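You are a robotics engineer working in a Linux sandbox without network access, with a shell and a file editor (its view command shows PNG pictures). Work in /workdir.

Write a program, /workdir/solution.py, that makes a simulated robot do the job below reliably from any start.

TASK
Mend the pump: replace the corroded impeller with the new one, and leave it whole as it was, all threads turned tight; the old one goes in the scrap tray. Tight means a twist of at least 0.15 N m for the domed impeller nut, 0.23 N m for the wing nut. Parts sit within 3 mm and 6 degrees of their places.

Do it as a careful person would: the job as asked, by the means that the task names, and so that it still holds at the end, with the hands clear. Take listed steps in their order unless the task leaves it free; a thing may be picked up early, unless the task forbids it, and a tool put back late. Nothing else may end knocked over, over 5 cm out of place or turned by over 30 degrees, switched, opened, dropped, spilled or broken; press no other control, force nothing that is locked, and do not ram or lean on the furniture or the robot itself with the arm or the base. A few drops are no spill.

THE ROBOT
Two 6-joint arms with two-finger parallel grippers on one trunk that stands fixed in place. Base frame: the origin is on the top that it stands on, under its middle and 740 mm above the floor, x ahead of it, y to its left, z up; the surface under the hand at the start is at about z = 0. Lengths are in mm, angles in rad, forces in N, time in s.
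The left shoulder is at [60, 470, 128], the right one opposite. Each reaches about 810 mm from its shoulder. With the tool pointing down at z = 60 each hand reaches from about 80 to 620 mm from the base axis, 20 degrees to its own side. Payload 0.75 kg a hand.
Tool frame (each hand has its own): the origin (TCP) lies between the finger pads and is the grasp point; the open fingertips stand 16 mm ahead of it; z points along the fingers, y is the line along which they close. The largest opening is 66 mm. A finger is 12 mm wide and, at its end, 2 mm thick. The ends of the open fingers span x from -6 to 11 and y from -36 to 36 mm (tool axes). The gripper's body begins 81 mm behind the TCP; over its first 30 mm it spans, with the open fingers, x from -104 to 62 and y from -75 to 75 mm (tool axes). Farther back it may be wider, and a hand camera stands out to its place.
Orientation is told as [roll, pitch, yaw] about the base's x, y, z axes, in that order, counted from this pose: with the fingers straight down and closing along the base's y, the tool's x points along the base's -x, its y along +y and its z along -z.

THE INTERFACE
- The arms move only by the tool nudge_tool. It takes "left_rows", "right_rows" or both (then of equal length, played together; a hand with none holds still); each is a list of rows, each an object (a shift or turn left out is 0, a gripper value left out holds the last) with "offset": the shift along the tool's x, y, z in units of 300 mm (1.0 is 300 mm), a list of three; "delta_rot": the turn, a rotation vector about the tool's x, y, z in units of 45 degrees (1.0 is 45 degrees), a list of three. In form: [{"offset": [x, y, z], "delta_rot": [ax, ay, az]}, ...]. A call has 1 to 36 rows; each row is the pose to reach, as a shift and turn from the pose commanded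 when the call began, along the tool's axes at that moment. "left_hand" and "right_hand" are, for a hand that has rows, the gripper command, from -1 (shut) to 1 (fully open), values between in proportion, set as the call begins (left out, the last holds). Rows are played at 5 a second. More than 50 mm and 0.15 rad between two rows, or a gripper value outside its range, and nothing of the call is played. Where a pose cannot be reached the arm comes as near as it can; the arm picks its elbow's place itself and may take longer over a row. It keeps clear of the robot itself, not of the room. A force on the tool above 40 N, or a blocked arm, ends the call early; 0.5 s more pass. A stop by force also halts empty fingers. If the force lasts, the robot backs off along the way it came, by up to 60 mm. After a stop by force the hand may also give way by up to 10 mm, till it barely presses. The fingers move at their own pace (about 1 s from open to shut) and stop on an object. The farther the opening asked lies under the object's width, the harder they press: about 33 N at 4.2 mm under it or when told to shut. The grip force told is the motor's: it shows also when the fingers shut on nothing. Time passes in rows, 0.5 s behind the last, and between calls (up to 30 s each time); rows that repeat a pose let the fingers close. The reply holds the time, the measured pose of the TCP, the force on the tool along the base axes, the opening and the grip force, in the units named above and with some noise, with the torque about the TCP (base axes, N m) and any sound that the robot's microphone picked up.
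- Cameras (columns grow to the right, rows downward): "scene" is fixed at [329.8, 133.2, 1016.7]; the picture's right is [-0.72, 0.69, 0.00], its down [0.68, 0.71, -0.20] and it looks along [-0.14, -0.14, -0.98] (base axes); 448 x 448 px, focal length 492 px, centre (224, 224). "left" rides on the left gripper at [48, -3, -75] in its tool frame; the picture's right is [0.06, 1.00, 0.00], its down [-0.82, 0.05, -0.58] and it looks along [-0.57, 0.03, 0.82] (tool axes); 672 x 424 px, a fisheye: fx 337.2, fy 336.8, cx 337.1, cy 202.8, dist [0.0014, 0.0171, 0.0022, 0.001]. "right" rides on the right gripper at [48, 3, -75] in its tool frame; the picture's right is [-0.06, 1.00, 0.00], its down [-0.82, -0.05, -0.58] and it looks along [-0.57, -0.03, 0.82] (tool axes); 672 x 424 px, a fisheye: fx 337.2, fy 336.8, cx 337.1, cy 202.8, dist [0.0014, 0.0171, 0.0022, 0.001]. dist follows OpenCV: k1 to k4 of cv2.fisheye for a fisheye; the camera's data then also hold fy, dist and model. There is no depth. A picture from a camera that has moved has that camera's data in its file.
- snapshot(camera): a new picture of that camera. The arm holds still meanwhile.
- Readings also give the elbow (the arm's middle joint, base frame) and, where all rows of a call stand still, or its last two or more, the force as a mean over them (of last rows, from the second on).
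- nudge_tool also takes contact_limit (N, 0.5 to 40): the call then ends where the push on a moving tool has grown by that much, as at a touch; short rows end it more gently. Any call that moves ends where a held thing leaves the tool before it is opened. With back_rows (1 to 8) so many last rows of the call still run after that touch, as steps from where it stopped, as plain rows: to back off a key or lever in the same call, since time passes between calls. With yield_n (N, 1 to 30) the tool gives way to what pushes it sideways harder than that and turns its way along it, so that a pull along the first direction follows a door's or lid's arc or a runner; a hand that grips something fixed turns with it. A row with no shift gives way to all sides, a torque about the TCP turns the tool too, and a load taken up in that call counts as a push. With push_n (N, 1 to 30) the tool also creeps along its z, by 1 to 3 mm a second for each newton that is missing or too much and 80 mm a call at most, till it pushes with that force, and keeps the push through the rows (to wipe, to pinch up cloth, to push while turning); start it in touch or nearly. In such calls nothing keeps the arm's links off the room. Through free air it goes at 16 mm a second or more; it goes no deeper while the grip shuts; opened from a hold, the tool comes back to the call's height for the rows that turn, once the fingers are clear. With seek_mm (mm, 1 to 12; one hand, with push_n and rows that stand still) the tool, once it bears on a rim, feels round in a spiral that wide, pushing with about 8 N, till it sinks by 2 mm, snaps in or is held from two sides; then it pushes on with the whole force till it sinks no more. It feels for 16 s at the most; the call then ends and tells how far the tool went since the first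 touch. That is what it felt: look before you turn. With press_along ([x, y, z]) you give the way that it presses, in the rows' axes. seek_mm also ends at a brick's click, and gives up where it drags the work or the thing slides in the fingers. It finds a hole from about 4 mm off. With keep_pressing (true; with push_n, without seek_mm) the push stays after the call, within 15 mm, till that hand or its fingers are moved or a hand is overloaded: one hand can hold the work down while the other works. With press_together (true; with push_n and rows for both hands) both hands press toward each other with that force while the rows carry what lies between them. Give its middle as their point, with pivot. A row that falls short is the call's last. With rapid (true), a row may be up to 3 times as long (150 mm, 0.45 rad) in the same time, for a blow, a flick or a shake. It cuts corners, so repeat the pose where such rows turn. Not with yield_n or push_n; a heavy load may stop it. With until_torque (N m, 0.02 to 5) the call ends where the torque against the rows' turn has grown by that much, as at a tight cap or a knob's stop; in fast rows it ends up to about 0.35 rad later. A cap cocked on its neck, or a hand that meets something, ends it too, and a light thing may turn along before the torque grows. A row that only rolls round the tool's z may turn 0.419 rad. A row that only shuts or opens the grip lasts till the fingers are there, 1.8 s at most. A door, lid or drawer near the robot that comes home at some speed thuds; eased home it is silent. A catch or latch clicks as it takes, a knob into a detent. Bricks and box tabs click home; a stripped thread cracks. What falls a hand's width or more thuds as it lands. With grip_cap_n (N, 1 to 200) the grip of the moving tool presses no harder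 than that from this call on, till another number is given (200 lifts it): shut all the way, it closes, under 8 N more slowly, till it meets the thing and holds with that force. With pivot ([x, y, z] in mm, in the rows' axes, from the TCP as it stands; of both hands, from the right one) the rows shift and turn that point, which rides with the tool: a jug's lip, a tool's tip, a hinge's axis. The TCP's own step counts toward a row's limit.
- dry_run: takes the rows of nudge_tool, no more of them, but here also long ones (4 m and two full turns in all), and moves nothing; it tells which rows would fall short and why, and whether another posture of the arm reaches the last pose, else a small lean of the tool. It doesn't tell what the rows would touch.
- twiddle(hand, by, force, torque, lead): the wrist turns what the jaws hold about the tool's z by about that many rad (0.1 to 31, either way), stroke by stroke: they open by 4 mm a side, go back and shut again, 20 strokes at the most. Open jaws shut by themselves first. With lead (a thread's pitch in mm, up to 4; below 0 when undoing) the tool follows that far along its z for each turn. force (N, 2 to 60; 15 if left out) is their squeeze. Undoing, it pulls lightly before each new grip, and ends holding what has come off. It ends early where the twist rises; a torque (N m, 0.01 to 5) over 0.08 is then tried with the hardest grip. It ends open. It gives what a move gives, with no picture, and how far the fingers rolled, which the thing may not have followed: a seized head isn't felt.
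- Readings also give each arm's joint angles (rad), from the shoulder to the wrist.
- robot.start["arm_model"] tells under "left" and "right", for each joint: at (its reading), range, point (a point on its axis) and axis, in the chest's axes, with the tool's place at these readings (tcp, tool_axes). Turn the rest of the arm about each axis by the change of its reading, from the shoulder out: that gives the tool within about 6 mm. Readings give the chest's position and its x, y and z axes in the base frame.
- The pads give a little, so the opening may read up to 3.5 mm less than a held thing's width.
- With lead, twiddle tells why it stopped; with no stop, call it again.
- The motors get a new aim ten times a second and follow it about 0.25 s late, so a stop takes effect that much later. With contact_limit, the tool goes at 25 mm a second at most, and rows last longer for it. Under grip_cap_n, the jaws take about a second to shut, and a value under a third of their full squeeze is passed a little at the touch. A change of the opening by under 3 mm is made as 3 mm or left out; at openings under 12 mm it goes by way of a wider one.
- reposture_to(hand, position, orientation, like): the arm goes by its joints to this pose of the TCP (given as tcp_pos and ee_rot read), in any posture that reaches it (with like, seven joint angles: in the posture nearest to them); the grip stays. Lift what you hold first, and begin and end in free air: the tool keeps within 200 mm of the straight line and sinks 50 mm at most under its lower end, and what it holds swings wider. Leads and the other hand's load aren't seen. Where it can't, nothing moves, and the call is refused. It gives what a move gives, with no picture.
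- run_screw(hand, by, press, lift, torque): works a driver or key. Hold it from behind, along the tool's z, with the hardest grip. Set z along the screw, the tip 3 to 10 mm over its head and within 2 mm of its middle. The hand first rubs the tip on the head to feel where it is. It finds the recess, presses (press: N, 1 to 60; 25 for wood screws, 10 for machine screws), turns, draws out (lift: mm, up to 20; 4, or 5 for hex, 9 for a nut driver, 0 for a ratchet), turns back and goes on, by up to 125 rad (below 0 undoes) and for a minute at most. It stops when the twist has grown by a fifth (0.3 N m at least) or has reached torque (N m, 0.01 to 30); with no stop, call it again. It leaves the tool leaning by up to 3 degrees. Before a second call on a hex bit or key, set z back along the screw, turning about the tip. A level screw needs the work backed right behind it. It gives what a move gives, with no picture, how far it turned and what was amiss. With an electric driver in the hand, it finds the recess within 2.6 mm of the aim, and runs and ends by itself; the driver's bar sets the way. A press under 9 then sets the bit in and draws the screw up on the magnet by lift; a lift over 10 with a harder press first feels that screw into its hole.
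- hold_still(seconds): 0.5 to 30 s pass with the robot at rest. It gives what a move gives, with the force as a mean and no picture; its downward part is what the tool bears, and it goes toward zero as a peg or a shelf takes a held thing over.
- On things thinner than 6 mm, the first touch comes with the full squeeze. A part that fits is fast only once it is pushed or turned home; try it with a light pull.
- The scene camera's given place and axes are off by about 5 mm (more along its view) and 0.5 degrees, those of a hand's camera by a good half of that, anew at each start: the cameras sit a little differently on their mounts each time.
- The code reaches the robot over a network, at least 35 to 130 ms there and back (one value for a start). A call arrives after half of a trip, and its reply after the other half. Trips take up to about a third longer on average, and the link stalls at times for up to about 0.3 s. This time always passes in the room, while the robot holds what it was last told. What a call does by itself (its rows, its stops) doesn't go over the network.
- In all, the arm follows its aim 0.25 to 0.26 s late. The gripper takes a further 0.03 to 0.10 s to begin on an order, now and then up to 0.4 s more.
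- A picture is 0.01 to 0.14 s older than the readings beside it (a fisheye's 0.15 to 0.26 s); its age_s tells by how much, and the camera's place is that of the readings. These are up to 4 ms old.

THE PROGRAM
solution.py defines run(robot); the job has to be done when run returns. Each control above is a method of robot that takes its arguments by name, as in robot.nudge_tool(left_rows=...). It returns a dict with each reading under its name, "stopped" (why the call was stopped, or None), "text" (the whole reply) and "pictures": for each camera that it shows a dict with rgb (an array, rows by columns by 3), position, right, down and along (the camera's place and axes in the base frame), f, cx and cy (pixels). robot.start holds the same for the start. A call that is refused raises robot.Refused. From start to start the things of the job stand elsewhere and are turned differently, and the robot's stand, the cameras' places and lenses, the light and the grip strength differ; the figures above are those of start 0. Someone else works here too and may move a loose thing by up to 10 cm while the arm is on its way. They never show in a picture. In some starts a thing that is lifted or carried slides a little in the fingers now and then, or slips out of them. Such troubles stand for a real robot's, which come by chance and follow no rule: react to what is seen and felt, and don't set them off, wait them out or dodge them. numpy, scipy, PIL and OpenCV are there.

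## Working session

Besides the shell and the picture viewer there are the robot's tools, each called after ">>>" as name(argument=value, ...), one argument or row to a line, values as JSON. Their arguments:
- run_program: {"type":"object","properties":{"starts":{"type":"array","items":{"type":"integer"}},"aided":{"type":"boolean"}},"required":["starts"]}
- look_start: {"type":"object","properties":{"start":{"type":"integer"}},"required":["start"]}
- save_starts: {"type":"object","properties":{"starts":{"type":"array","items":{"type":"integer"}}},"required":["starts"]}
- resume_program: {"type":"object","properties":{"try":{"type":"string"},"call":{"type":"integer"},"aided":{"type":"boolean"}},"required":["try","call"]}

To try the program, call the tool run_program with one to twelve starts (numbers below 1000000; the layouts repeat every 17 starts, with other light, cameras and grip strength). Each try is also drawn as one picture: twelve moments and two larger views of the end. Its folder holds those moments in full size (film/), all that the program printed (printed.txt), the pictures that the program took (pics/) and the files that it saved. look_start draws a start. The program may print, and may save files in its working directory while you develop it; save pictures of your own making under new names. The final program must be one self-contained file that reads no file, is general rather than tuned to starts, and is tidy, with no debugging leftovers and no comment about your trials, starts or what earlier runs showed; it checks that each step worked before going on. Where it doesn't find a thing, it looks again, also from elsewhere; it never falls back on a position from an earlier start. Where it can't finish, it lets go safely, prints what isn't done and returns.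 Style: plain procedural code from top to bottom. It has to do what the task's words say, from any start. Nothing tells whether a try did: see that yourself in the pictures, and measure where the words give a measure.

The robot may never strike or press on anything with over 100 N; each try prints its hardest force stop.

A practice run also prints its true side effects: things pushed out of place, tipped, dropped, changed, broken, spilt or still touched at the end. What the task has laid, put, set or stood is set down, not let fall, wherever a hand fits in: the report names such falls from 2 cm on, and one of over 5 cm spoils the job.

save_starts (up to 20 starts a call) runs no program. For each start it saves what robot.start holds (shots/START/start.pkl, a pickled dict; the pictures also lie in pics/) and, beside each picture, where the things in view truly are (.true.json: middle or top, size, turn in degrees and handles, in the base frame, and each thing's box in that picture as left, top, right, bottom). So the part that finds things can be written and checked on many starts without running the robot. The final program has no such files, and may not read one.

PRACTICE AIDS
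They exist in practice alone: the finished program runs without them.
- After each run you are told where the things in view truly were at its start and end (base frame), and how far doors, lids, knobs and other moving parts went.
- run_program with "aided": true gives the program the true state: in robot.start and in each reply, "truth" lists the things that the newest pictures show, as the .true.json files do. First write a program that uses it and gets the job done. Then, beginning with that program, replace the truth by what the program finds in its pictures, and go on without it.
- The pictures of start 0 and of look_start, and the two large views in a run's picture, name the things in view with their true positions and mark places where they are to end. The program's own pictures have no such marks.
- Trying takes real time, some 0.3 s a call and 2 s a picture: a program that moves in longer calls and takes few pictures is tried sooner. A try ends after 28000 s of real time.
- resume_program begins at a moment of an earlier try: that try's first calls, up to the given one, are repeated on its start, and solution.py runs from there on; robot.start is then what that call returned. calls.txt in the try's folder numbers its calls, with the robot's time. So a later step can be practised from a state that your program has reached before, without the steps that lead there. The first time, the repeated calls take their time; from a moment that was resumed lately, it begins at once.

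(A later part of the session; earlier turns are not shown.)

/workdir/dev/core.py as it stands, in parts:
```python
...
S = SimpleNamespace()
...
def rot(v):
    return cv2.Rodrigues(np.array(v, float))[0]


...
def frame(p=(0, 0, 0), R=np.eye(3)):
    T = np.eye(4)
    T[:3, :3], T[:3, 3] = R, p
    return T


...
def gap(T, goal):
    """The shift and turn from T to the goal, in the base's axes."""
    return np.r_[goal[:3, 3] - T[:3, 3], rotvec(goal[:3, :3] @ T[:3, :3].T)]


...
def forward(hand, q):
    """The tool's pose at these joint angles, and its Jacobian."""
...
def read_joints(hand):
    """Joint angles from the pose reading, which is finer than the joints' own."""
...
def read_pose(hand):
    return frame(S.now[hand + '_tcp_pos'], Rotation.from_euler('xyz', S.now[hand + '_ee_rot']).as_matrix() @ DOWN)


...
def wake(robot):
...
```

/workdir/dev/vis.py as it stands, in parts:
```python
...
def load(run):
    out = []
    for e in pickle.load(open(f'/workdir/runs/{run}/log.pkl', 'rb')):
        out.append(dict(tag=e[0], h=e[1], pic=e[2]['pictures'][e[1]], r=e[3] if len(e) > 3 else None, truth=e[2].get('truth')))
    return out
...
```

```bash
cd /workdir; cat runs/008_start1/printed.txt | head -90; cat dev/e4.py; cat runs/005_start6/printed.txt | head -70
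```

```text
0
   play 12 asked [  44.9 -440.7  881.1   -1.5 -460.  -950.3] miss [-1.6 -4.3  8.1 -1.2 -5.7  0.5] droop [ 1.6  4.3 -8.1  1.2  5.7 -0.5] mm 1.63
   play 2 asked [ 1.6  4.3 -8.1  1.2  5.7 -0.5] miss [ 1.4 -0.5 -1.5  3.   1.6  1.2] droop [ 0.2  4.7 -6.6 -1.8  4.1 -1.2] mm 1.22
   play 2 asked [-1.4  0.5  1.4 -3.  -1.6 -1.2] miss [-1.3  1.4  2.5 -2.8 -1.6 -1.1] droop [ 1.5  2.8 -9.1  1.   5.7 -0.1] mm 1.57
   play 2 asked [ 1.3 -1.4 -2.5  2.8  1.6  1.1] miss [ 0.8 -2.8 -2.2  1.6  0.8  0.7] droop [ 0.7  5.6 -6.9 -0.6  4.9 -0.8] mm 1.69
   play 2 asked [-0.8  2.8  2.2 -1.6 -0.8 -0.7] miss [-0.2  3.9  0.8 -4.5  0.8  1.2] droop [ 0.7  1.7 -7.7  3.9  4.1 -0.8] mm 1.79
   play 2 asked [ 0.2 -3.9 -0.8  4.5 -0.8 -1.2] miss [ 1.  -6.  -1.6  3.6 -6.8  2.7] droop [-0.2  7.7 -6.1  0.3 10.9 -3.5] mm 2.95
1
   play 5 asked [  2.1  15.9  49.3  -3.5 -50.8   0.4] miss [ 0.9  3.3  2.4 -3.   4.6 -5.8] droop [-1.1  4.4 -8.5  3.4  6.3  1.9] mm 2.24
   play 2 asked [-0.9 -3.3 -2.4  3.1 -4.6  5.7] miss [ 1.   0.3 -4.4  1.7  0.8  0.8] droop [-2.1  4.1 -4.1  1.7  5.5  1.1] mm 1.64
   play 2 asked [-1.  -0.3  4.4 -1.7 -0.9 -0.8] miss [-5.5  0.9  3.8  2.5  0.2 -6.9] droop [ 3.4  3.6 -7.9 -0.8  5.3  7.9] mm 2.14
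   play 2 asked [ 5.5 -0.9 -3.8 -2.5 -0.2  6.9] miss [ 5.3  0.7 -6.9 -5.6  1.7  7.1] droop [-1.9  2.8 -1.   4.8  3.8  0.9] mm 2.34
   play 2 asked [-5.3 -0.7  6.9  5.6 -1.7 -7. ] miss [-0.6 -3.4  6.5  5.3 -0.6 -0.4] droop [-1.3  6.2 -7.5 -0.5  4.4  1.3] mm 2.02
   play 2 asked [ 0.6  3.4 -6.5 -5.3  0.6  0.4] miss [-1.8  2.5 -3.7 -1.4 -2.6 -1.6] droop [-1.3  3.8 -3.8  0.9  6.3  1.3] mm 1.83
2
   play 4 asked [ 81.  -27.2 -31.    1.5  62.1  80.8] miss [ 1.9 -3.1  2.9 -2.   0.6  2. ] droop [-3.1  6.9 -6.7  2.9  5.7 -0.8] mm 1.06
   play 2 asked [-1.9  3.1 -2.9  2.  -0.6 -2. ] miss [-2.1  1.2 -2.2  3.9  0.3 -4.4] droop [-1.   5.7 -4.5 -1.   6.1  3.6] mm 0.61
   play 2 asked [ 2.1 -1.2  2.2 -3.9 -0.3  4.4] miss [-0.3  1.4  0.9 -3.4  6.4  6.9] droop [-0.7  4.2 -5.4  2.4 -0.1 -3.3] mm 1.74
   play 2 asked [ 0.3 -1.5 -0.9  3.4 -6.4 -6.9] miss [ 3.   0.4 -1.9 -2.9 -3.   3.2] droop [-4.1  3.9 -3.5  5.2  2.9 -6.5] mm 1.22
   play 2 asked [-3.  -0.4  1.9  2.9  3.  -3.3] miss [-0.2 -2.5  5.2  3.5 -0.3 -3.4] droop [-3.9  6.7 -8.7  1.8  3.2 -3.1] mm 1.63
   play 2 asked [ 0.2  2.5 -5.2 -3.5  0.3  3.4] miss [-4.3  5.9 -5.3 -4.6  2.3 -2. ] droop [ 0.2  0.8 -3.4  6.3  0.6 -1.1] mm 2.64
3
   play 5 asked [ -2.8   5.1  61.4   4.6 -69.4  -5.1] miss [ 2.4 -1.5  4.   5.3 -1.4  3.7] droop [-2.2  2.3 -7.3  1.   2.  -4.8] mm 2.12
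   play 2 asked [-2.4  1.5 -4.  -5.3  1.5 -3.7] miss [-0.7  0.1 -3.1 -3.7 -0.4 -0.2] droop [-1.5  2.2 -4.2  4.7  2.5 -4.6] mm 1.55
   play 2 asked [ 0.7 -0.1  3.1  3.7  0.4  0.2] miss [-0.7  0.7  5.6  3.2  0.2  0.8] droop [-1.5  2.2 -9.9  1.4  2.5 -5.6] mm 2.37
   play 2 asked [ 0.7 -0.7 -5.6 -3.2 -0.2 -0.8] miss [-0.  -2.  -4.1 -0.8  1.2 -6.9] droop [-1.5  4.2 -5.7  2.3  2.5  1.3] mm 2.0
   play 2 asked [ 0.   2.   4.1  0.8 -1.2  6.9] miss [ 0.9 -1.1  4.9  5.  -4.7  0.2] droop [ -1.5   5.3 -10.6  -2.7   7.2   1.2] mm 1.72
   play 2 asked [-0.9  1.1 -4.9 -5.   4.7 -0.2] miss [-3.9  3.3 -7.4 -2.3  8.5  1.4] droop [ 2.4  2.  -3.2 -0.4 -1.3  1.2] mm 2.06
4
   play 2 asked [ 51.5  55.5 -42.4   2.3 -17.6  46.2] miss [ 3.4 -0.4 -2.8 -0.   3.2 -1.6] droop [-1.   2.4 -0.5 -0.4 -4.5  2.7] mm 1.53
   play 2 asked [-3.4  0.4  2.8  0.  -3.2  1.6] miss [ 1.3  0.6  8.2  0.5 -6.8  5.2] droop [-2.3  2.4 -8.6 -0.4  2.3 -2.5] mm 2.76
   play 2 asked [-1.3 -0.7 -8.1 -0.5  6.8 -5.2] miss [ 0.9  0.8 -5.1 -2.4  2.9  4.3] droop [-3.2  2.4 -3.5  2.  -0.6 -6.7] mm 1.46
   play 2 asked [-0.9 -0.7  5.1  2.4 -2.9 -4.3] miss [-1.4 -3.1  5.1  1.5 -4.4 -6.7] droop [-1.8  5.5 -8.6  0.5  3.8 -0.1] mm 0.73
   play 2 asked [ 1.5  3.1 -5.1 -1.5  4.4  6.7] miss [-1.5  2.7 -5.7  0.   3.   2.5] droop [-0.3  2.8 -2.9  0.4  0.8 -2.6] mm 1.31
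   play 2 asked [ 1.4 -2.7  5.7 -0.  -3.  -2.6] miss [ 1.8 -1.   7.7 -3.9 -5.8 -0.6] droop [ -2.1   3.8 -10.6   4.4   6.6  -2. ] mm 2.09
5
   play 5 asked [ -2.3  11.7  54.1   4.  -66.8   0.1] miss [ 2.5  0.5 -3.9  0.4  5.4 -2.6] droop [-4.6  3.3 -6.6  4.   1.1  0.5] mm 1.38
   play 2 asked [-2.5 -0.5  4.  -0.4 -5.4  2.6] miss [-3.9  1.2  1.6  3.5 -1.6  5.3] droop [-0.7  3.3 -8.3  0.9  2.7 -4.8] mm 1.12
   play 2 asked [ 3.9 -1.2 -1.6 -3.5  1.6 -5.3] miss [ 2.  -1.5 -3.  -3.4  3.2 -6.2] droop [-2.8  4.9 -5.3  4.4 -0.4  1.4] mm 1.4
   play 2 asked [-2.   1.5  3.   3.4 -3.2  6.2] miss [-0.7  3.6  2.6  1.2 -1.3  3.1] droop [-2.1  1.3 -7.9  3.2  0.9 -1.7] mm 2.03
   play 2 asked [ 0.7 -3.6 -2.6 -1.2  1.3 -3.1] miss [-0.9  0.6 -9.6 -2.7  6.5  3.7] droop [-2.1  0.7  1.7  5.9 -5.6 -5.4] mm 3.0
   play 2 asked [ 0.9 -0.6  9.6  2.7 -6.5 -3.7] miss [-1.4 -3.5  6.6  2.9 -8.8 -0.1] droop [-0.6  4.8 -4.9  3.   3.2 -5.3] mm 0.72
6
   play 4 asked [   8.4   -6.  -119.2   -2.9  131.     7.1] miss [ 2.2  2.4 -3.3 -1.7  2.4  4.4] droop [-2.8  2.4 -1.6  4.7  0.8 -9.6] mm 0.65
   play 2 asked [-2.2 -2.4  3.3  1.7 -2.4 -4.4] miss [ 1.   0.8  3.6  2.4 -2.9 -8.3] droop [-3.8  1.7 -5.2  2.3  3.7 -1.4] mm 1.59
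   play 2 asked [-1.  -0.8 -3.6 -2.4  2.9  8.3] miss [-0.2 -0.6 -4.5 -2.5  7.7 -0. ] droop [-3.8  1.7 -0.6  4.8 -4.  -1.3] mm 1.75
   play 2 asked [ 0.2  0.6  4.5  2.5 -7.7  0. ] miss [-0.5 -3.1  4.4  0.8 -6.7  9.4] droop [ -3.8   4.7  -5.    4.    2.6 -10.8] mm 0.27
   play 2 asked [ 0.5  3.1 -4.4 -0.8  6.7 -9.4] miss [-2.5  5.9 -4.8  1.5  5.7 -9.6] droop [-1.4 -1.2 -0.3  2.5 -3.  -1.1] mm 0.94
   play 2 asked [ 2.4 -6.   4.8 -1.5 -5.7  9.6] miss [ 1.4 -2.9  6.5 -3.9 -6.8  2.8] droop [-2.8  1.6 -6.8  6.4  3.8 -4. ] mm 1.04
7
   play 5 asked [ -2.2  11.   54.5   3.9 -62.3  -3.6] miss [ 1.7  0.7  3.3  5.4 -3.1  0.7] droop [ -4.4   0.9 -10.    1.    6.9  -4.7] mm 2.04
   play 2 asked [-1.7 -0.7 -3.3 -5.4  3.2 -0.7] miss [-3.5  2.4 -8.9 -2.5  9.1 -3.2] droop [-0.9 -0.7 -1.2  3.5 -2.2 -1.5] mm 2.55
   play 2 asked [ 3.5 -2.4  8.9  2.5 -9.1  3.2] miss [ 1.3 -1.8  5.8  1.5 -6.4  1. ] droop [-2.2  1.  -7.   2.   4.3 -2.6] mm 1.36
   play 2 asked [-1.3  1.8 -5.8 -1.5  6.4 -1. ] miss [-2.7  0.7 -4.8  0.2  5.1 -2.7] droop [ 0.5  0.4 -2.1  1.8 -0.9  0.1] mm 1.5
   play 2 asked [ 2.7 -0.7  4.8 -0.2 -5.1  2.7] miss [-1.8  0.6  3.4 -0.5 -5.9  0.3] droop [ 2.3  0.4 -5.5  1.8  5.1 -0.2] mm 1.45
   play 2 asked [ 1.8 -0.6 -3.4  0.5  5.9 -0.3] miss [ 2.8  0.9 -2.5 -2.5  4.1  5.2] droop [-0.5  0.4 -3.   4.5  0.9 -5.1] mm 0.64
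8
   play 5 asked [ 185.2  102.2 -176.     2.6   71.2  182.8] miss [ 4.2  2.1 -2.4 -0.6  3.9  2.2] droop [-4.7 -1.6 -0.6  5.1 -3.  -7.3] mm 1.47
   play 2 asked [-4.2 -2.1  2.4  0.6 -3.9 -2.2] miss [ 0.   1.3  2.9 -0.6 -0.6 -1.9] droop [-4.7 -2.9 -3.5  5.2 -2.4 -5.4] mm 1.44
   play 2 asked [-0.  -1.3 -2.9  0.6  0.7  1.9] miss [-1.2 -2.  -1.2  0.9 -4.8 -3.2] droop [-4.7 -0.9 -2.3  5.2  1.7 -2.1] mm 1.6
   play 2 asked [ 1.2  2.   1.2 -0.9  4.8  3.3] miss [ 0.3 -2.4  8.7 -5.3  1.6  2.8] droop [ -4.7   1.6 -11.   10.4   0.2  -5. ] mm 3.11
   play 2 asked [-0.3  2.4 -8.7  5.3 -1.6 -2.8] miss [  1.2   4.4 -15.4   4.4   3.6   2.9] droop [-4.7 -2.8  4.4  6.  -3.4 -7.8] mm 4.45
   play 2 asked [-1.3 -4.4 15.4 -4.4 -3.6 -2.9] miss [ 0.5 -1.2  8.1  0.2 -1.5 -6.5] droop [-5.2 -1.7 -3.7  5.9 -1.9 -1.3] mm 2.55
9
   play 5 asked [  0.1   5.3  60.5  -0.1 -71.2   7.1] miss [-0.6 -0.   0.7 -4.9 -1.8  4.3] droop [-5.2 -1.6 -4.4 11.  -0.1 -5.6] mm 1.22
   play 2 asked [ 0.6  0.  -0.7  4.9  1.8 -4.3] miss [-1.9 -0.5  2.1  3.5  1.3  0.5] droop [-5.2 -1.1 -4.4  7.5 -1.5 -6.1] mm 0.9
   play 2 asked [ 1.9  0.6 -2.1 -3.5 -1.3 -0.5] miss [-1.1  0.8 -2.3  0.7 -4.2 -1.2] droop [-4.1 -1.1 -2.   6.7  2.8 -4.3] mm 1.54
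   play 2 asked [ 1.1 -0.8  2.3 -0.7  4.2  1.2] miss [ 0.4 -2.5  9.  -3.8 -2.6  3.1] droop [ -4.5   1.4 -11.   10.5   5.4  -7.4] mm 2.57
   play 2 asked [-0.4  2.5 -8.9  3.8  2.6 -3.1] miss [ 0.7 -1.9 -5.3  2.6  0.6  2.3] droop [-4.5  3.3 -5.7  8.   4.8 -9.7] mm 2.66
   play 2 asked [-0.7  1.9  5.3 -2.6 -0.6 -2.3] miss [ 0.5  2.6  0.5 -1.8  5.4 -4.2] droop [-5.   0.8 -6.2  9.8 -0.  -5.5] mm 1.55
10
   play 7 asked [-369.1   84.1 -168.6    1.5   76.1 -364.3] miss [-7.5 -2.5 -3.  10.7 -2.  -4.4] droop [ 2.5  3.2 -3.2 -0.9  2.  -1.1] mm 2.33
   play 2 asked [  7.5   2.4   3.  -10.8   2.    4.4] miss [ 4.5  2.8  1.2 -6.5  5.4  0. ] droop [-2.   0.4 -4.4  5.6 -3.4 -1.1] mm 1.97
   play 2 asked [-4.5 -2.8 -1.2  6.6 -5.3 -0. ] miss [-4.   2.2 -4.3 10.7 -5.4  0.1] droop [ 2.  -1.8 -0.  -5.1  1.9 -1.1] mm 2.28
   play 2 asked [  4.   -2.2   4.3 -10.7   5.4  -0.1] miss [ 2.5  0.4  1.7 -4.7  5.1 -1.2] droop [-0.5 -2.2 -1.8 -0.4 -3.1  0.1] mm 1.54
   play 2 asked [-2.4 -0.4 -1.7  4.7 -5.1  1.2] miss [ 0.5 -1.3 -0.2  3.6 -7.6  3.1] droop [-1.  -0.4 -1.6 -4.   4.5 -3. ] mm 1.85
   play 2 asked [-0.5  1.4  0.2 -3.5  7.7 -3.1] miss [ 0.3 -0.5 -2.7 -2.9  5.3 -4.5] droop [-1.   0.1  0.9 -1.  -0.8  1.5] mm 1.23
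11
   play 5 asked [ -1.4   6.3  58.6   2.9 -66.9   3.3] miss [ 0.2 -2.3  7.6  4.  -5.4  0.6] droop [-1.   2.4 -6.7 -5.1  4.6  0.9] mm 1.79
   play 2 asked [-0.2  2.3 -7.6 -4.   5.4 -0.6] miss [-0.3  3.5 -9.1 -2.8  9.8  2. ] droop [-1.  -1.   2.5 -2.3 -5.2  0.9] mm 1.53
   play 2 asked [ 0.3 -3.5  9.1  2.8 -9.8 -2. ] miss [ 0.2 -1.1  9.6 -3.  -8.4  2.6] droop [-1.   0.  -7.1  0.8  3.2 -1.7] mm 2.56
   play 2 asked [-0.2  1.1 -9.6  3.   8.4 -2.6] miss [-1.3 -0.2 -4.1  4.9  2.  -0. ] droop [-1.   0.3 -3.1 -4.2  1.1 -1.7] mm 1.48
   play 2 asked [ 1.3  0.3  4.  -4.9 -2.   0. ] miss [-0.9 -0.9  2.6 -2.  -1.6 -0.6] droop [-0.   0.9 -5.7 -2.2  2.7 -1.7] mm 0.95
   play 2 asked [ 0.9  0.9 -2.6  2.   1.6  0.6] miss [ 0.8  1.9 -5.6 -1.9  5.8 -1. ] droop [-0.8 -0.9 -0.1 -0.2 -3.1 -1.7] mm 0.94
12
   play 5 asked [197.7 -71.9 -19.2   2.1  88.9 199.4] miss [ 3.3  1.7 -0.9  1.7 -2.3 -1.8] droop [-4.  -2.7  0.8 -1.9 -0.8  0.1] mm 1.84
   play 2 asked [-3.3 -1.8  0.9 -1.7  2.3  1.8] miss [-2.2 -2.6  8.4 -2.4 -3.2  2.9] droop [-1.9 -0.1 -7.7  0.5  2.4 -2.8] mm 2.46
   play 2 asked [ 2.2  2.6 -8.4  2.4  3.2 -2.9] miss [ 4.3  1.9 -9.7 -4.4  6.9  2.5] droop [-6.1 -2.   2.   4.9 -4.4 -5.3] mm 2.47
   play 2 asked [-4.3 -1.9  9.7  4.4 -6.9 -2.4] miss [ 0.9 -1.6  7.2 -1.9 -5.1 -1. ] droop [-7.  -0.4 -5.1  6.8  0.6 -4.3] mm 1.66
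   play 2 asked [-0.9  1.6 -7.2  1.9  5.1  1. ] miss [-1.  -1.7 -2.4  1.  -0.3  4. ] droop [-6.   1.3 -2.7  5.9  0.9 -8.3] mm 1.46
def run(robot):
    S['r'] = robot.start
    h = 'left'; rec = [(np.zeros(3), np.zeros(3), robot.start)]
    def go(d, w=(0, 0, 0), hold=0):
        d = np.array(d, float); w = np.array(w, float)
        r = robot.nudge_tool(left_rows=rows_for(d, w, 25, .12, hold)); r.pop('pictures', None); rec.append((d, w, r))
    go([100, -50, 90]); go([0, 0, 0]); go([0, 0, 0], hold=6)
    for ax in range(3):
        e = np.eye(3)[ax]
        for s in (1, 1, 1, 1, 1, 1, 2, 2, -1, -1, -1, -1, -1, -1, -1, -1, -2, -2, -2, -2, -2, 10):
            go(e * s)
    rng = np.random.default_rng(0)
    for k in range(40):
        go(rng.normal(size=3) * rng.choice([1, 3, 8]) * [1, 1, .5], rng.normal(size=3) * rng.choice([.003, .01, .03]))
    for k in range(3): go([0, 0, 0], hold=5)
    pickle.dump(rec, open('rec.pkl', 'wb'))
```

```bash
cd /workdir; cat dev/base.py; python3 -c "import matplotlib; print(matplotlib.__version__)"; python3 -c "import mujoco; print(mujoco.__version__)"; cat > /tmp/fr.py <<'E'
import sys,pickle,types
sys.path.insert(0,'/workdir/dev')
from core import *
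np.set_printoptions(precision=1,suppress=True,linewidth=200)
rec=pickle.load(open('/workdir/runs/005_start6/rec.pkl','rb'))
wake(types.SimpleNamespace(start=rec[0][2]))
h='left'
def ik(T,q):
    for _ in range(10):
        F,J=forward(h,q); q=q+np.linalg.solve(J,gap(F,T))
    return q
A=read_pose(h); q=read_joints(h); qa=q.copy()
pa=qa;pq=q
for d,w,r in rec[1:]:
    S.now.update(r); q=read_joints(h)
    A=A@frame(d,rot(w)); qa=ik(A,qa)
    print(r['t'],'daim',(qa-pa)*1e3,'dq',(q-pq)*1e3,'lead',(qa-q)*1e3)
    pa,pq=qa,q
E
python3 /tmp/fr.py
```

```text
import numpy as np, pickle
from scipy.spatial.transform import Rotation as Rot
R0 = np.diag([-1.0, 1.0, -1.0])
def rpy(r, p, y):
    return Rot.from_euler('xyz', [r, p, y]).as_matrix() @ R0
def rv(v): return Rot.from_rotvec(v).as_matrix()
def logr(R): return Rot.from_matrix(R).as_rotvec()
S = {}
def pose(h, r=None):
    r = r or S['r']
    return np.array(r[h + '_tcp_pos'], float), rpy(*r[h + '_ee_rot'])
def show(h, tag=''):
    r = S['r']
    print(tag, 't', r['t'], r[h+'_tcp_pos'], r[h+'_ee_rot'], 'F', r[h+'_wrist_force'], 'T', r[h+'_torque'], 'w', r[h+'_width'], r[h+'_gripper_force'], 'q', r[h+'_joint angles'], r['stopped'])
def rows_for(d, w, step=25.0, astep=0.12, hold=0):
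    n = int(max(1, np.ceil(np.linalg.norm(d) / step), np.ceil(np.linalg.norm(w) / astep)))
    rows = [{'offset': list(map(float, d * (i + 1) / n / 300)), 'delta_rot': list(map(float, w * (i + 1) / n / (np.pi / 4)))} for i in range(n)]
    return rows + [rows[-1]] * hold
def goto(robot, h, p, R, grip=None, step=30.0, astep=0.13, hold=0, **kw):
    p0, Rm = pose(h)
    d = Rm.T @ (np.array(p, float) - p0); w = logr(Rm.T @ R)
    rows = rows_for(d, w, step, astep, hold)
    a = {h + '_rows': rows}
    if grip is not None: a[h + '_hand'] = grip
    S['r'] = robot.nudge_tool(**a, **kw)
    return S['r']
LOG = []
def snap(robot, cam, tag=''):
    r = robot.snapshot(camera=cam)
    LOG.append((tag, cam, r))
    pickle.dump(LOG, open('log.pkl', 'wb'))
    return r
3.10.0
1.8 daim [ 286.7  -81.5  409.4    6.1 -329.   286.1] dq [ 289.3  -73.2  401.1   -0.5 -326.5  286. ] lead [-2.6 -8.3  8.3  6.6 -2.5  0.1]
2.6 daim [-0. -0.  0. -0.  0. -0.] dq [ 0.9 -0.5  1.3 -1.8 -1.6  2. ] lead [-3.6 -7.8  7.   8.4 -0.9 -1.9]
4.5 daim [ 0.  0. -0. -0.  0.  0.] dq [ 0.4 -0.6  1.1  0.  -0.5  0.4] lead [-3.9 -7.3  6.   8.4 -0.4 -2.3]
5.4 daim [ 2.4 -1.3  1.7  0.  -0.4  2.4] dq [-0.1 -0.9  3.5  0.  -2.6  1.9] lead [-1.5 -7.7  4.1  8.4  1.8 -1.8]
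6.2 daim [ 2.4 -1.3  1.7  0.  -0.3  2.4] dq [ 0.1 -0.4  0.9  0.  -0.5  0.1] lead [ 0.8 -8.6  4.9  8.4  1.9  0.4]
6.9 daim [ 2.4 -1.3  1.7  0.  -0.3  2.4] dq [ 2.2  0.6 -1.1 -0.7  2.3  3.2] lead [  1.  -10.5   7.6   9.2  -0.7  -0.4]
7.7 daim [ 2.4 -1.3  1.6  0.  -0.3  2.4] dq [ 1.8 -0.5  2.7  1.9 -1.4  1.7] lead [  1.6 -11.4   6.6   7.4   0.3   0.3]
8.4 daim [ 2.4 -1.3  1.6  0.  -0.3  2.4] dq [ 1.5 -0.5  0.3  0.   0.2  1.5] lead [  2.5 -12.2   7.9   7.4  -0.2   1.2]
9.2 daim [ 2.4 -1.3  1.6  0.  -0.3  2.4] dq [ 2.9 -0.3  3.5 -0.3 -2.2  4.9] lead [  2.  -13.2   6.1   7.7   1.6  -1.3]
10.0 daim [ 4.8 -2.6  3.2  0.1 -0.7  4.8] dq [ 5.3 -3.6  4.3  0.1 -0.7  3.3] lead [  1.5 -12.1   5.    7.7   1.7   0.2]
10.8 daim [ 4.9 -2.6  3.2  0.1 -0.6  4.8] dq [ 2.8 -1.8  2.7  0.1 -0.8  2.8] lead [  3.6 -12.9   5.5   7.7   1.9   2.2]
11.5 daim [-2.4  1.3 -1.6 -0.   0.3 -2.4] dq [ 1.7  0.2  0.5 -1.1  2.1  1.8] lead [ -0.6 -11.8   3.5   8.8   0.1  -2. ]
12.3 daim [-2.4  1.3 -1.6 -0.   0.3 -2.4] dq [-0.1 -0.3  0.4 -0.  -0.1 -0.1] lead [ -2.9 -10.2   1.5   8.7   0.5  -4.3]
13.1 daim [-2.4  1.3 -1.6 -0.   0.3 -2.4] dq [ 0.2 -0.1  0.2  0.  -0.   0.2] lead [-5.6 -8.8 -0.3  8.7  0.8 -6.9]
13.8 daim [-2.4  1.3 -1.6 -0.   0.3 -2.4] dq [-0.5  0.3 -0.3 -0.   0.1 -0.5] lead [-7.5 -7.8 -1.5  8.6  1.1 -8.9]
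14.6 daim [-2.4  1.3 -1.6 -0.   0.3 -2.4] dq [-0.1 -0.3  0.1 -0.   0.2 -0.1] lead [ -9.8  -6.1  -3.3   8.6   1.2 -11.2]
15.4 daim [-2.4  1.3 -1.6 -0.   0.3 -2.4] dq [-3.4 -0.1 -0.6 -0.   0.6 -1.4] lead [ -8.8  -4.8  -4.3   8.6   0.9 -12.2]
16.1 daim [-2.4  1.3 -1.6 -0.   0.3 -2.4] dq [-2.5  0.2 -0.3 -0.1  0.1 -2.5] lead [ -8.7  -3.7  -5.7   8.6   1.2 -12.1]
16.9 daim [-2.4  1.3 -1.7 -0.   0.3 -2.4] dq [-2.8 -0.8 -0.  -0.1  0.8 -2.8] lead [ -8.4  -1.6  -7.3   8.6   0.7 -11.7]
17.7 daim [-4.8  2.7 -3.3 -0.1  0.7 -4.8] dq [-3.6  0.1 -0.2 -0.1  0.  -3.6] lead [ -9.5   1.  -10.4   8.6   1.4 -12.9]
18.4 daim [-4.8  2.7 -3.4 -0.1  0.7 -4.7] dq [-6.3 -1.3  1.2  1.  -2.7 -7.4] lead [ -7.9   5.  -15.1   7.6   4.8 -10.2]
19.2 daim [-4.7  2.7 -3.4 -0.1  0.7 -4.7] dq [-5.3  0.3 -1.1 -0.2  0.8 -6.2] lead [ -7.4   7.4 -17.4   7.6   4.8  -8.7]
20.0 daim [-4.7  2.8 -3.5 -0.1  0.7 -4.7] dq [-3.4  1.3 -6.1 -0.7  1.2 -4.4] lead [ -8.7   8.8 -14.8   8.3   4.3  -9. ]
20.7 daim [-4.7  2.8 -3.5 -0.1  0.8 -4.7] dq [-7.2  0.7 -2.6  1.7  2.7 -5.2] lead [ -6.2  10.9 -15.8   6.4   2.4  -8.5]
21.5 daim [ 23.7 -13.7  17.2   0.5  -3.6  23.6] dq [14.5 -0.8  2.3 -0.8 -4.2 11.6] lead [ 2.9 -2.  -0.9  7.7  2.9  3.6]
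22.3 daim [-1.  -3.1  3.9 -0.  -0.8 -1. ] dq [ 0.4 -0.6  1.   0.  -0.5  0.4] lead [ 1.5 -4.5  1.9  7.7  2.6  2.2]
23.0 daim [-1.  -3.1  3.9 -0.  -0.8 -1. ] dq [ 0.   0.   0.3 -0.  -0.3  0. ] lead [ 0.5 -7.6  5.5  7.6  2.2  1.1]
23.8 daim [-1.  -3.1  3.9 -0.  -0.8 -1.1] dq [ 0.6 -0.3  6.9 -0.6 -0.2  0.6] lead [ -1.2 -10.3   2.4   8.2   1.6  -0.5]
24.6 daim [-1.1 -3.1  3.8 -0.  -0.8 -1.1] dq [-0.9 -0.1  1.8  1.8 -0.9 -1. ] lead [ -1.3 -13.3   4.5   6.4   1.8  -0.6]
25.3 daim [-1.1 -3.1  3.8 -0.  -0.8 -1.1] dq [-0.5 -2.3  2.6 -0.  -0.3 -0.5] lead [ -1.9 -14.    5.7   6.3   1.3  -1.2]
26.1 daim [-1.1 -3.1  3.8 -0.  -0.7 -1.1] dq [ 1.  -2.1  1.3 -1.8 -0.   1.1] lead [ -4.  -15.    8.1   8.1   0.6  -3.4]
26.9 daim [-2.1 -6.1  7.6 -0.  -1.5 -2.1] dq [ 1.  -7.2  7.2  0.   0.   1. ] lead [ -7.2 -13.9   8.5   8.1  -0.8  -6.5]
27.6 daim [-2.2 -6.1  7.5 -0.  -1.4 -2.2] dq [-1.6 -8.2 10.   0.8 -3.7 -1.7] lead [ -7.7 -11.8   6.    7.3   1.4  -7. ]
28.4 daim [ 1.1  3.  -3.8  0.   0.7  1.1] dq [ 0.  -0.8  0.3  0.   0.5  0. ] lead [-6.6 -7.9  2.   7.3  1.6 -6. ]
29.1 daim [ 1.1  3.  -3.8  0.   0.7  1.1] dq [-0.1 -0.3  0.4 -0.  -0.1 -0.1] lead [-5.4 -4.6 -2.2  7.3  2.4 -4.8]
29.9 daim [ 1.1  3.  -3.8  0.   0.7  1.1] dq [-0.  -0.  -0.3  0.   0.3 -0. ] lead [-4.4 -1.5 -5.7  7.3  2.8 -3.7]
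30.7 daim [ 1.1  3.1 -3.8  0.   0.7  1.1] dq [ 0.  -0.  -0.6  0.   0.7 -0. ] lead [-3.3  1.6 -8.9  7.3  2.9 -2.6]
31.5 daim [ 1.1  3.1 -3.8  0.   0.7  1.1] dq [-0.4  0.3 -5.1  0.8  2.9 -0.4] lead [-1.9  4.3 -7.6  6.6  0.7 -1.2]
32.2 daim [ 1.1  3.1 -3.8  0.   0.8  1.1] dq [ 0.4 -0.7 -1.2 -1.  -0.8  0.4] lead [ -1.2   8.1 -10.2   7.6   2.2  -0.5]
33.0 daim [ 1.1  3.1 -3.8  0.   0.8  1.1] dq [ 0.1  0.3 -0.7  0.   0.4  0.1] lead [ -0.2  10.9 -13.4   7.6   2.6   0.4]
33.8 daim [ 1.   3.1 -3.9  0.   0.8  1.1] dq [ 0.4  2.  -1.9  0.  -0.1  0.4] lead [  0.4  11.9 -15.4   7.6   3.5   1.1]
34.5 daim [ 2.1  6.2 -7.8  0.   1.6  2.1] dq [-1.1  6.9 -7.4  1.8  1.3 -0.2] lead [  3.7  11.2 -15.8   5.9   3.8   3.4]
35.3 daim [ 2.1  6.2 -7.8  0.   1.6  2.1] dq [ 1.3  7.3 -9.2 -0.8  3.8  1.4] lead [  4.4  10.1 -14.3   6.7   1.6   4.1]
36.1 daim [ 2.   6.2 -7.9  0.   1.7  2.1] dq [  1.8   8.8 -12.6   0.    3.8   1.8] lead [ 4.6  7.5 -9.6  6.7 -0.5  4.4]
36.8 daim [ 2.   6.2 -7.9  0.   1.7  2. ] dq [ 3.9  4.1 -4.   0.1 -0.1  3.9] lead [  2.8   9.6 -13.6   6.6   1.4   2.5]
37.6 daim [ 2.   6.2 -8.   0.   1.8  2. ] dq [ 0.7  8.1 -8.8  0.   0.7  0.7] lead [  4.1   7.6 -12.7   6.6   2.4   3.9]
38.4 daim [-10.2 -30.9  39.4  -0.2  -8.4 -10.3] dq [ -0.2 -11.5  22.6  -0.3  -7.9  -0.2] lead [ -5.9 -11.8   4.1   6.7   2.   -6.1]
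39.1 daim [ 0.   0.1  3.2  0.  -3.3 -0. ] dq [ 0.1 -0.3  2.7  0.  -2.4  0.1] lead [ -6.  -11.4   4.5   6.7   1.1  -6.3]
39.9 daim [ 0.   0.1  3.2  0.  -3.3 -0. ] dq [ 0.4  0.6  1.6 -1.1  0.6  1.5] lead [ -6.4 -11.9   6.1   7.8  -2.8  -7.8]
40.7 daim [ 0.   0.1  3.2  0.  -3.3 -0. ] dq [-0.6 -1.8  3.5  0.6 -5.8 -0.6] lead [ -5.8 -10.    5.8   7.2  -0.2  -7.2]
41.4 daim [ 0.   0.1  3.2  0.  -3.3 -0. ] dq [ 0.3  0.4  3.1  0.  -3.6  0.3] lead [ -6.1 -10.3   5.8   7.2   0.   -7.5]
42.2 daim [ 0.   0.2  3.1  0.  -3.3 -0. ] dq [ 0.  -0.4  4.9  0.  -4.5  0. ] lead [-6.1 -9.7  4.1  7.2  1.2 -7.5]
43.0 daim [ 0.   0.2  3.1  0.  -3.3 -0. ] dq [ 0.1 -0.4  0.9  0.  -0.5  0.1] lead [-6.2 -9.1  6.3  7.2 -1.6 -7.7]
43.8 daim [ 0.   0.4  6.2  0.  -6.6 -0. ] dq [-0.7  0.2  7.1 -0.  -7.3 -0.7] lead [-5.5 -9.   5.5  7.2 -0.9 -7. ]
44.5 daim [ 0.   0.4  6.2  0.  -6.6 -0. ] dq [-0.1  0.1  4.5  0.8 -6.5 -1.1] lead [-5.4 -8.6  7.1  6.5 -1.  -5.9]
45.3 daim [-0.  -0.2 -3.1 -0.   3.3  0. ] dq [-0.1 -0.3  0.7 -0.  -0.4 -0.1] lead [-5.3 -8.6  3.3  6.5  2.7 -5.8]
46.1 daim [-0.  -0.2 -3.1 -0.   3.3  0. ] dq [ 0.2 -0.9  0.9 -0.7  1.9  3.3] lead [-5.6 -7.9 -0.6  7.2  4.1 -9.1]
46.8 daim [-0.  -0.2 -3.1 -0.   3.3  0. ] dq [-0.6 -0.   0.4  0.6  3.1 -1.6] lead [-5.  -8.  -4.1  6.5  4.2 -7.4]
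47.6 daim [-0.  -0.2 -3.1 -0.   3.3  0. ] dq [ 0.3  0.9 -1.4 -0.6  4.6  0.3] lead [-5.4 -9.1 -5.9  7.2  2.9 -7.7]
48.4 daim [-0.  -0.2 -3.1 -0.   3.3  0. ] dq [-0.4 -1.3  1.2  0.8 -1.8 -0.5] lead [ -5.   -8.  -10.2   6.4   8.   -7.3]
49.1 daim [-0.  -0.2 -3.1 -0.   3.3  0. ] dq [-0.2  0.  -1.3  0.3  5.7 -0.3] lead [ -4.7  -8.2 -12.1   6.2   5.6  -7. ]
49.9 daim [-0.  -0.1 -3.2 -0.   3.3  0. ] dq [ 0.6  0.   0.  -1.2  2.7  0.6] lead [ -5.3  -8.4 -15.3   7.3   6.2  -7.6]
50.7 daim [-0.  -0.1 -3.2 -0.   3.3  0. ] dq [ 0.4  0.2 -4.2  0.   4.1  0.4] lead [ -5.8  -8.7 -14.2   7.3   5.5  -8. ]
51.4 daim [-0.  -0.2 -6.4 -0.   6.6  0. ] dq [-0.9  0.3 -7.6  1.  10.  -1. ] lead [ -5.   -9.2 -13.    6.3   2.1  -7.1]
52.2 daim [-0.  -0.2 -6.4 -0.   6.6  0. ] dq [-0.6 -1.4 -2.2 -0.   3.6 -0.6] lead [ -4.4  -8.  -17.2   6.3   5.1  -6.4]
53.0 daim [-0.  -0.1 -6.5 -0.   6.6  0. ] dq [ 0.4  0.7 -8.6  0.   7.9  0.4] lead [ -4.8  -8.8 -15.1   6.3   3.8  -6.8]
53.7 daim [-0.  -0.1 -6.5 -0.   6.6  0. ] dq [ -0.4  -1.1 -10.   -0.3   6.7  -0.4] lead [ -4.4  -7.8 -11.6   6.6   3.8  -6.4]
54.5 daim [-0.  -0.1 -6.6 -0.   6.7  0. ] dq [ 1.2  0.9 -5.8 -0.7  6.7  1.2] lead [ -5.7  -8.8 -12.4   7.3   3.7  -7.6]
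55.3 daim [  0.2   0.7  32.5   0.  -33.2  -0.1] dq [ -1.2  -1.1  16.7   0.9 -30.5  -1.1] lead [-4.3 -7.   3.3  6.4  1.1 -6.6]
56.0 daim [ 0.3  1.6 -0.9  0.4  1.2 -3.7] dq [-0.4 -1.2  1.9  0.8 -2.5 -0.4] lead [-3.6 -4.3  0.6  6.   4.8 -9.8]
56.9 daim [ 36.6 -17.6  21.1 -63.8 -30.4  46.5] dq [ 29.5  -7.8  17.3 -58.8 -25.3  33.3] lead [  3.5 -14.1   4.4   1.1  -0.3   3.4]
57.7 daim [-8.2  3.7 -6.1 11.3  2.  -7.8] dq [ 2.4 -0.5 -0.1  2.1  3.7  2.1] lead [-7.1 -9.9 -1.6 10.2 -2.  -6.5]
58.4 daim [ 7.5 -1.9  3.5 -6.7 -4.7 17.2] dq [-0.6 -1.7  1.4  0.7 -6.7  5.4] lead [  0.9 -10.1   0.4   2.9  -0.    5.3]
59.2 daim [-12.5   0.3 -14.7   4.6  17.2 -15.6] dq [-0.3 -2.3 -1.8  0.5  8.5 -0.6] lead [-11.2  -7.5 -12.5   7.1   8.7  -9.7]
60.0 daim [ 10.9 -35.4  45.7 -18.4 -65.5 -32.4] dq [ -1.3 -32.1  28.7 -14.7 -54.3 -31.2] lead [  1.1 -10.7   4.5   3.4  -2.5 -10.9]
60.8 daim [ -37.   -12.8   15.8   75.1  -17.3 -100.4] dq [-26.8 -15.   17.3  67.6 -20.6 -99. ] lead [ -9.1  -8.5   3.   10.9   0.7 -12.3]
61.5 daim [ 36.1 -49.7  46.9 -28.4 -32.7  28.3] dq [ 26.7 -47.3  43.6 -20.  -27.4  16.3] lead [  0.3 -11.    6.4   2.6  -4.6  -0.3]
62.3 daim [  3.8 -24.   14.4  -4.2   9.2  -1. ] dq [  1.7 -24.9  18.9  -6.1  -1.7  -0.2] lead [  2.4 -10.    1.8   4.5   6.3  -1.1]
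63.0 daim [-15.9  -3.7   0.8   5.4   0.  -10.1] dq [-2.1 -7.5  4.8 -0.3 -1.  -1.3] lead [-11.4  -6.2  -2.2  10.2   7.2  -9.9]
63.8 daim [  3.3 -48.1  65.7 -10.9 -84.4  25.6] dq [ -1.5 -43.3  54.5  -3.8 -70.2  10.2] lead [ -6.6 -11.    9.1   3.1  -6.9   5.6]
64.6 daim [11.   0.6  9.9 -8.4 -6.1 24.2] dq [  3.2  -2.1  12.6 -13.   -9.7  31.2] lead [ 1.2 -8.3  6.4  7.6 -3.4 -1.5]
65.3 daim [-25.9  27.3 -34.1  40.7  48.9 -26.1] dq [-16.1  11.9 -14.6  37.5  41.9 -20.2] lead [ -8.6   7.1 -13.   10.8   3.6  -7.4]
66.1 daim [13.4 -5.3  2.9  0.  -0.2 15. ] dq [-0.   0.7 -1.9  1.8  2.  -0.1] lead [ 4.8  1.1 -8.2  9.   1.4  7.8]
66.9 daim [ 16.9  -0.1   1.3 -34.2 -10.6  -2.5] dq [ 21.   -0.1   0.4 -32.4  -5.8   4.2] lead [ 0.6  1.1 -7.3  7.2 -3.4  1.1]
67.7 daim [-0.4  0.2  0.8 -3.6 -7.  -0.7] dq [  0.   -0.4  -0.   -2.5 -15.2   0.5] lead [ 0.2  1.7 -6.5  6.2  4.7 -0.2]
68.4 daim [-2.8 -2.1  3.7  4.4 -4.6 -6.2] dq [-0.1 -0.3  0.3  0.  -0.  -0.1] lead [-2.6 -0.  -3.2 10.5  0.2 -6.3]
69.2 daim [ 18.1 -26.1  45.   -5.2 -14.6  21.9] dq [ 13.6 -18.8  37.9  -2.3 -13.2  13. ] lead [ 1.9 -7.3  4.   7.6 -1.3  2.7]
69.9 daim [-29.5  28.5 -44.2  -2.6  46.3 -39.9] dq [-22.2  11.8 -29.6  -0.5  48.7 -30.6] lead [ -5.3   9.4 -10.6   5.5  -3.7  -6.7]
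70.7 daim [ 20.  -18.1  28.5 -18.9 -30.5  11.9] dq [ 10.5   0.5   7.8 -17.2 -28.7   5.2] lead [ 4.2 -9.2 10.1  3.8 -5.5 -0. ]
71.5 daim [  2.7 -13.3  21.7  -1.   -9.5   9.1] dq [ 4.8 -9.9 21.5 -2.6 -9.9  5.9] lead [  2.1 -12.6  10.3   5.4  -5.1   3.1]
72.2 daim [ 5.2  0.   2.2 -8.3 -6.3 12.3] dq [ 1.7 -3.4  5.3 -5.7 -6.6 11.4] lead [ 5.6 -9.2  7.2  2.8 -4.9  4. ]
73.1 daim [ 22.2  13.7 -13.5 -30.8   2.3  24. ] dq [ 23.7  -1.    0.3 -30.7  -1.1  26. ] lead [ 4.1  5.5 -6.6  2.7 -1.4  1.9]
73.9 daim [ -1.3   7.  -10.1   2.1   5.3  42.5] dq [ 2.1  4.4 -2.3 -1.2  0.6 34.3] lead [  0.7   8.1 -14.5   6.1   3.3  10.1]
74.7 daim [ -9.6 -17.6  23.   22.9 -27.2 -33. ] dq [  1.3  -0.1   2.6  13.  -20.2  -3.1] lead [-10.3  -9.5   5.9  15.9  -3.8 -19.8]
75.4 daim [ 11.   39.5 -35.2  -2.8  -3.1  15. ] dq [  2.4  24.  -16.4   1.   -5.    0. ] lead [ -1.7   6.  -12.9  12.1  -1.9  -4.9]
76.2 daim [-0.5  5.2 -8.9 11.4 13.5 -7.1] dq [ 0.5  4.6 -8.4 10.3  8.1 -0.2] lead [ -2.7   6.6 -13.4  13.3   3.5 -11.8]
77.0 daim [  2.8   5.3  -8.9  -3.3   3.1 -13.1] dq [  0.4   6.2 -10.3   0.8   6.7  -6.9] lead [ -0.3   5.8 -12.    9.2  -0.1 -18. ]
77.7 daim [  6.5  16.8 -23.5 -26.1  18.7  60.1] dq [  4.9   9.7 -18.  -22.9  11.2  40.4] lead [  1.3  12.9 -17.6   6.    7.4   1.7]
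78.6 daim [ 14.9 -20.4  21.4 -11.2  11.    3.5] dq [10.2 -1.   1.9 -6.5 18.4  3.8] lead [ 6.  -6.5  1.9  1.3 -0.1  1.4]
79.4 daim [-14.3 -14.7  12.8  15.9  12.  -17.3] dq [  0.8 -10.3   7.7   4.5  10.7   0.1] lead [ -9.  -10.9   7.   12.7   1.1 -16.1]
80.2 daim [  0.4  45.  -14.5 -14.3 -13.8  -0.6] dq [-0.8 26.3  0.1 -4.  -6.7 -8.1] lead [-7.8  7.9 -7.6  2.4 -6.  -8.6]
80.9 daim [-17.8 -24.1  42.1 -10.  -19.   -6.6] dq [-15.9  -5.   24.9 -11.7 -17.9  -5.7] lead [ -9.7 -11.2   9.5   4.1  -7.1  -9.5]
81.7 daim [ 19.6   5.9   4.7 -65.8   7.6  64.8] dq [  7.2  -3.2  12.8 -61.7  -3.3  49.2] lead [ 2.7 -2.1  1.4  0.   3.8  6.1]
82.7 daim [-57.6  51.7 -59.2   4.  -12.3 -76.3] dq [-47.   38.9 -41.5  -2.7  -9.2 -55.9] lead [ -7.9  10.7 -16.3   6.7   0.8 -14.3]
83.4 daim [  6.2  28.8 -22.9  -9.1  31.6  10.3] dq [  0.6  32.  -26.3  -4.7  32.9  -1.2] lead [ -2.3   7.5 -12.9   2.3  -0.5  -2.8]
84.2 daim [ 28.8  27.7 -18.4  -4.1  16.5  55.7] dq [ 21.4  24.4 -13.5  -5.5  11.3  46.6] lead [  5.2  10.9 -17.7   3.7   4.7   6.3]
85.0 daim [20.  -0.3  2.7 -1.1  2.3 18. ] dq [19.8 -0.3 -1.  -0.7  5.3 21.3] lead [  5.3  10.9 -14.1   3.3   1.6   3. ]
85.7 daim [-32.3 -43.2  47.9  59.  -78.5 -21.1] dq [-20.9 -17.   21.   51.7 -66.2  -9.5] lead [ -6.1 -15.4  12.8  10.5 -10.7  -8.6]
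86.5 daim [ 16.6  18.1 -21.  -46.9  13.8 -14.7] dq [  9.2  -1.6   0.6 -41.    2.   -9.7] lead [  1.3   4.3  -8.8   4.5   1.1 -13.6]
88.3 daim [ 0.  0. -0. -0.  0.  0.] dq [ 0.4  0.3 -1.2 -2.6  2.2  0.9] lead [  0.8   3.9  -7.6   7.1  -1.1 -14.5]
90.0 daim [-0. -0.  0.  0.  0. -0.] dq [ 0.1  0.3 -1.   0.2  0.4 -2.1] lead [  0.7   3.7  -6.6   6.9  -1.4 -12.4]
91.8 daim [0. 0. 0. 0. 0. 0.] dq [-0.  -1.1  0.7  0.7 -1.5 -0.3] lead [  0.8   4.8  -7.3   6.2   0.1 -12.1]Traceback (most recent call last):
  File "<string>", line 1, in <module>
    import matplotlib; print(matplotlib.__version__)
    ^^^^^^^^^^^^^^^^^
ModuleNotFoundError: No module named 'matplotlib'
```

```bash
cd /workdir; cat > /tmp/lay.py <<'E'
import json,glob,pickle,numpy as np
for n in range(17):
    th={}
    for f in glob.glob(f'shots/{n}/pics/*.true.json'):
        d=json.load(open(f)); 
        if n==0 and 'scene' in f: print(json.dumps(d)[:1800])
        for t in (d if isinstance(d,list) else d.get('things',d.get('truth'))): th[t['name']]=t
    s=pickle.load(open(f'shots/{n}/start.pkl','rb'))
    def f(k):
        for nm,t in th.items():
            if k in nm:
                c=t.get('centre') or t.get('top'); 
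                return '(%4d,%4d)%4d L%3d R%3d'%(c[0],c[1],t['yaw'],np.hypot(c[0]-60,c[1]-470),np.hypot(c[0]-60,c[1]+470))
        return '-'*25
    print(n,'pump',f('casing'),'| new',f('new'),'| tray',f('tray'),'| gear',f('gear')[:11],'| leaf',f('leaf')[:15])
E
python3 /tmp/lay.py; cat dev/x1.py
```

```text
{"time_s": 0.0, "things": [{"name": "new impeller", "centre": [273.0, -111.0, 10.0], "size": [56.0, 56.0, 20.0], "yaw": -17.0, "tilt": 0, "foot_top_z": [0.0, 20.0], "box": [153, 208, 177, 229]}, {"name": "blue pump casing", "centre": [128.0, -70.0, 125.0], "size": [138.0, 109.0, 57.0], "yaw": 90.0, "tilt": 0, "foot_top_z": [96.0, 153.0], "box": [199, 149, 253, 206]}, {"name": "domed impeller nut", "centre": [140.0, -70.0, 136.0], "size": [20.0, 20.0, 19.0], "yaw": 90.0, "tilt": 0, "foot_top_z": [127.0, 146.0], "box": [220, 168, 231, 178]}, {"name": "wing nut", "centre": [140.0, -128.0, 138.0], "size": [34.0, 17.0, 22.0], "yaw": 90.0, "tilt": 0, "foot_top_z": [127.0, 149.0], "box": [197, 143, 211, 158]}, {"name": "wing nut", "centre": [140.0, -12.0, 138.0], "size": [34.0, 17.0, 22.0], "yaw": 90.0, "tilt": 0, "foot_top_z": [127.0, 149.0], "box": [240, 187, 254, 202]}, {"name": "corroded impeller", "centre": [140.0, -70.0, 117.0], "size": [56.0, 56.0, 20.0], "yaw": 90.0, "tilt": 0, "foot_top_z": [107.0, 127.0]}, {"name": "scrap", "top": [191.0, 166.0, 4.0], "size": [144.0, 124.0], "yaw": 168.0}, {"name": "scrap tray", "centre": [191.0, 166.0, 16.0], "size": [150.0, 130.0, 32.0], "yaw": 168.0, "tilt": 0, "foot_top_z": [0.0, 32.0], "box": [249, 244, 322, 336]}]}
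0 pump ( 128, -70)  90 L544 R405 | new ( 273,-111) -17 L618 R417 | tray ( 191, 166) 168 L331 R649 | gear ----------- | leaf ---------------
1 pump ( 172,  70) -90 L415 R551 | new ( 209, -68)  82 L558 R428 | tray ( 262,-269)-115 L766 R284 | gear ( 400, 350) | leaf ( 464,  76)-100
2 pump ( 128, -20)  90 L494 R455 | new ( 239, 283) 107 L258 R773 | tray (  67, 224) 106 L246 R694 | gear ----------- | leaf ---------------
3 pump ( 171,  70) -90 L415 R551 | new (  39,-188)  55 L658 R282 | tray ( 220,-208) -98 L696 R306 | gear ( 400, 350) | leaf ( 447, -51) -79
4 pump ( 171,  70) -90 L415 R551 | new ( 221, -57) -38 L551 R443 | tray ( 205,-252) -71 L736 R261 | gear ( 400, 350) | leaf ( 449, -28) -95
5 pump ( 172,  70) -90 L415 R551 | new (  19,-229)-128 L700 R244 | tray ( 261,-236) -94 L734 R308 | gear ( 400, 350) | leaf ( 458,  11) -89
6 pump ( 172,  70) -90 L415 R551 | new ( 174, -48) 167 L530 R437 | tray ( 111,-201) -68 L672 R273 | gear ( 400, 350) | leaf ( 416,  44) -89
7 pump ( 172,  70) -90 L415 R551 | new ( 123,-147)  71 L620 R329 | tray ( 308,-256) -70 L767 R327 | gear ( 400, 350) | leaf ( 394,  83) -84
8 pump ( 172,  70) -90 L415 R551 | new ( 190, -77) 130 L562 R413 | tray ( 104,-259) 108 L730 R215 | gear ( 400, 350) | leaf ( 405,  79)-109
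9 pump ( 128, -70)  90 L544 R405 | new ( 295,  -5) 155 L529 R521 | tray ( 112, 166)  59 L308 R638 | gear ----------- | leaf ---------------
10 pump ( 172,  70) -90 L415 R551 | new ( 119, 232) 122 L245 R704 | tray ------------------------- | gear ( 400, 350) | leaf ( 460,  41) -86
11 pump ( 128, -20)  90 L494 R455 | new ( 279,  10) -32 L509 R527 | tray ( 170, 187)  66 L303 R666 | gear ----------- | leaf ---------------
12 pump ( 128, -20)  90 L494 R455 | new ( 282, 258)  14 L306 R761 | tray ( 115, 173) 130 L302 R645 | gear ----------- | leaf ---------------
13 pump ( 172,  70) -90 L415 R551 | new ( 174, 224)  54 L271 R703 | tray ( 167,-306) -62 L783 R195 | gear ( 400, 350) | leaf ( 430,  74)-106
14 pump ( 172, -30) -90 L512 R454 | new (  77,-154) -30 L624 R316 | tray ( 138,-304)-110 L777 R183 | gear ( 400, 250) | leaf ---------------
15 pump ( 172,  70) -90 L415 R551 | new ( 197, -77)   7 L563 R416 | tray (  50,-182) -29 L652 R288 | gear ( 400, 350) | leaf ( 410, -13) -80
16 pump (  78, -70)  90 L540 R400 | new ( 162, 134) 163 L351 R612 | tray (  11, 268)  83 L207 R739 | gear ----------- | leaf ---------------
def run(robot):
    wake(robot)
    t = [t for t in robot.start['truth'] if t['name'].startswith('domed')][0]
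    S.x[28:31] = t['centre'][0], t['centre'][1], np.radians(t['yaw'])
    h = 'left'
    P = pump_pose()
    whole = joined((MOTOR, frame()), (CASING, frame([0, 0, 96])), (WING_HUB, frame([58, 0, 127])), (WING_HUB, frame([-58, 0, 127])))
    move('right', downward([250, -300, 300]))
    c = P[:3, 3]
    for k, yaw in enumerate((0, -1.57, -3.0)):
        move(h, downward(c + [0, 0, 215 if k else 240], yaw) @ frame([15, 0, 0]))
        pic = snapshot(h)
        if k == 0:
            f = calibrate_mount(pic); print('fingers', f.score, S.x[8:14]); overlay(pic, f, 'fing')
        see_pump(pic, whole, k == 0)
        print(np.degrees(S.x[:8]), S.x[8:14], S.x[28:])
    P = pump_pose(); nut = apply(P, [-58, 0, 0])
    move(h, downward(nut + [0, 0, 175], -1.57), within=.5, opening=30); show(h, 'above')
    P = see_pump(snapshot(h), whole); nut = apply(P, [-58, 0, 0])
    move(h, downward(nut + [0, 0, 145], -1.57), within=.4, step=8); show(h, 'down')
    see_pump(snapshot(h), whole)
    grip(h, 0); show(h, 'grip')
    snapshot(h)
    save_state('state.pkl')
    for by in (-1.5, -3, -6):
        r = call('twiddle', hand=h, by=by, force=30, lead=-1.25); show(h, 'tw'); extra(r)
        snapshot(h); print(truth('wing'))
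```

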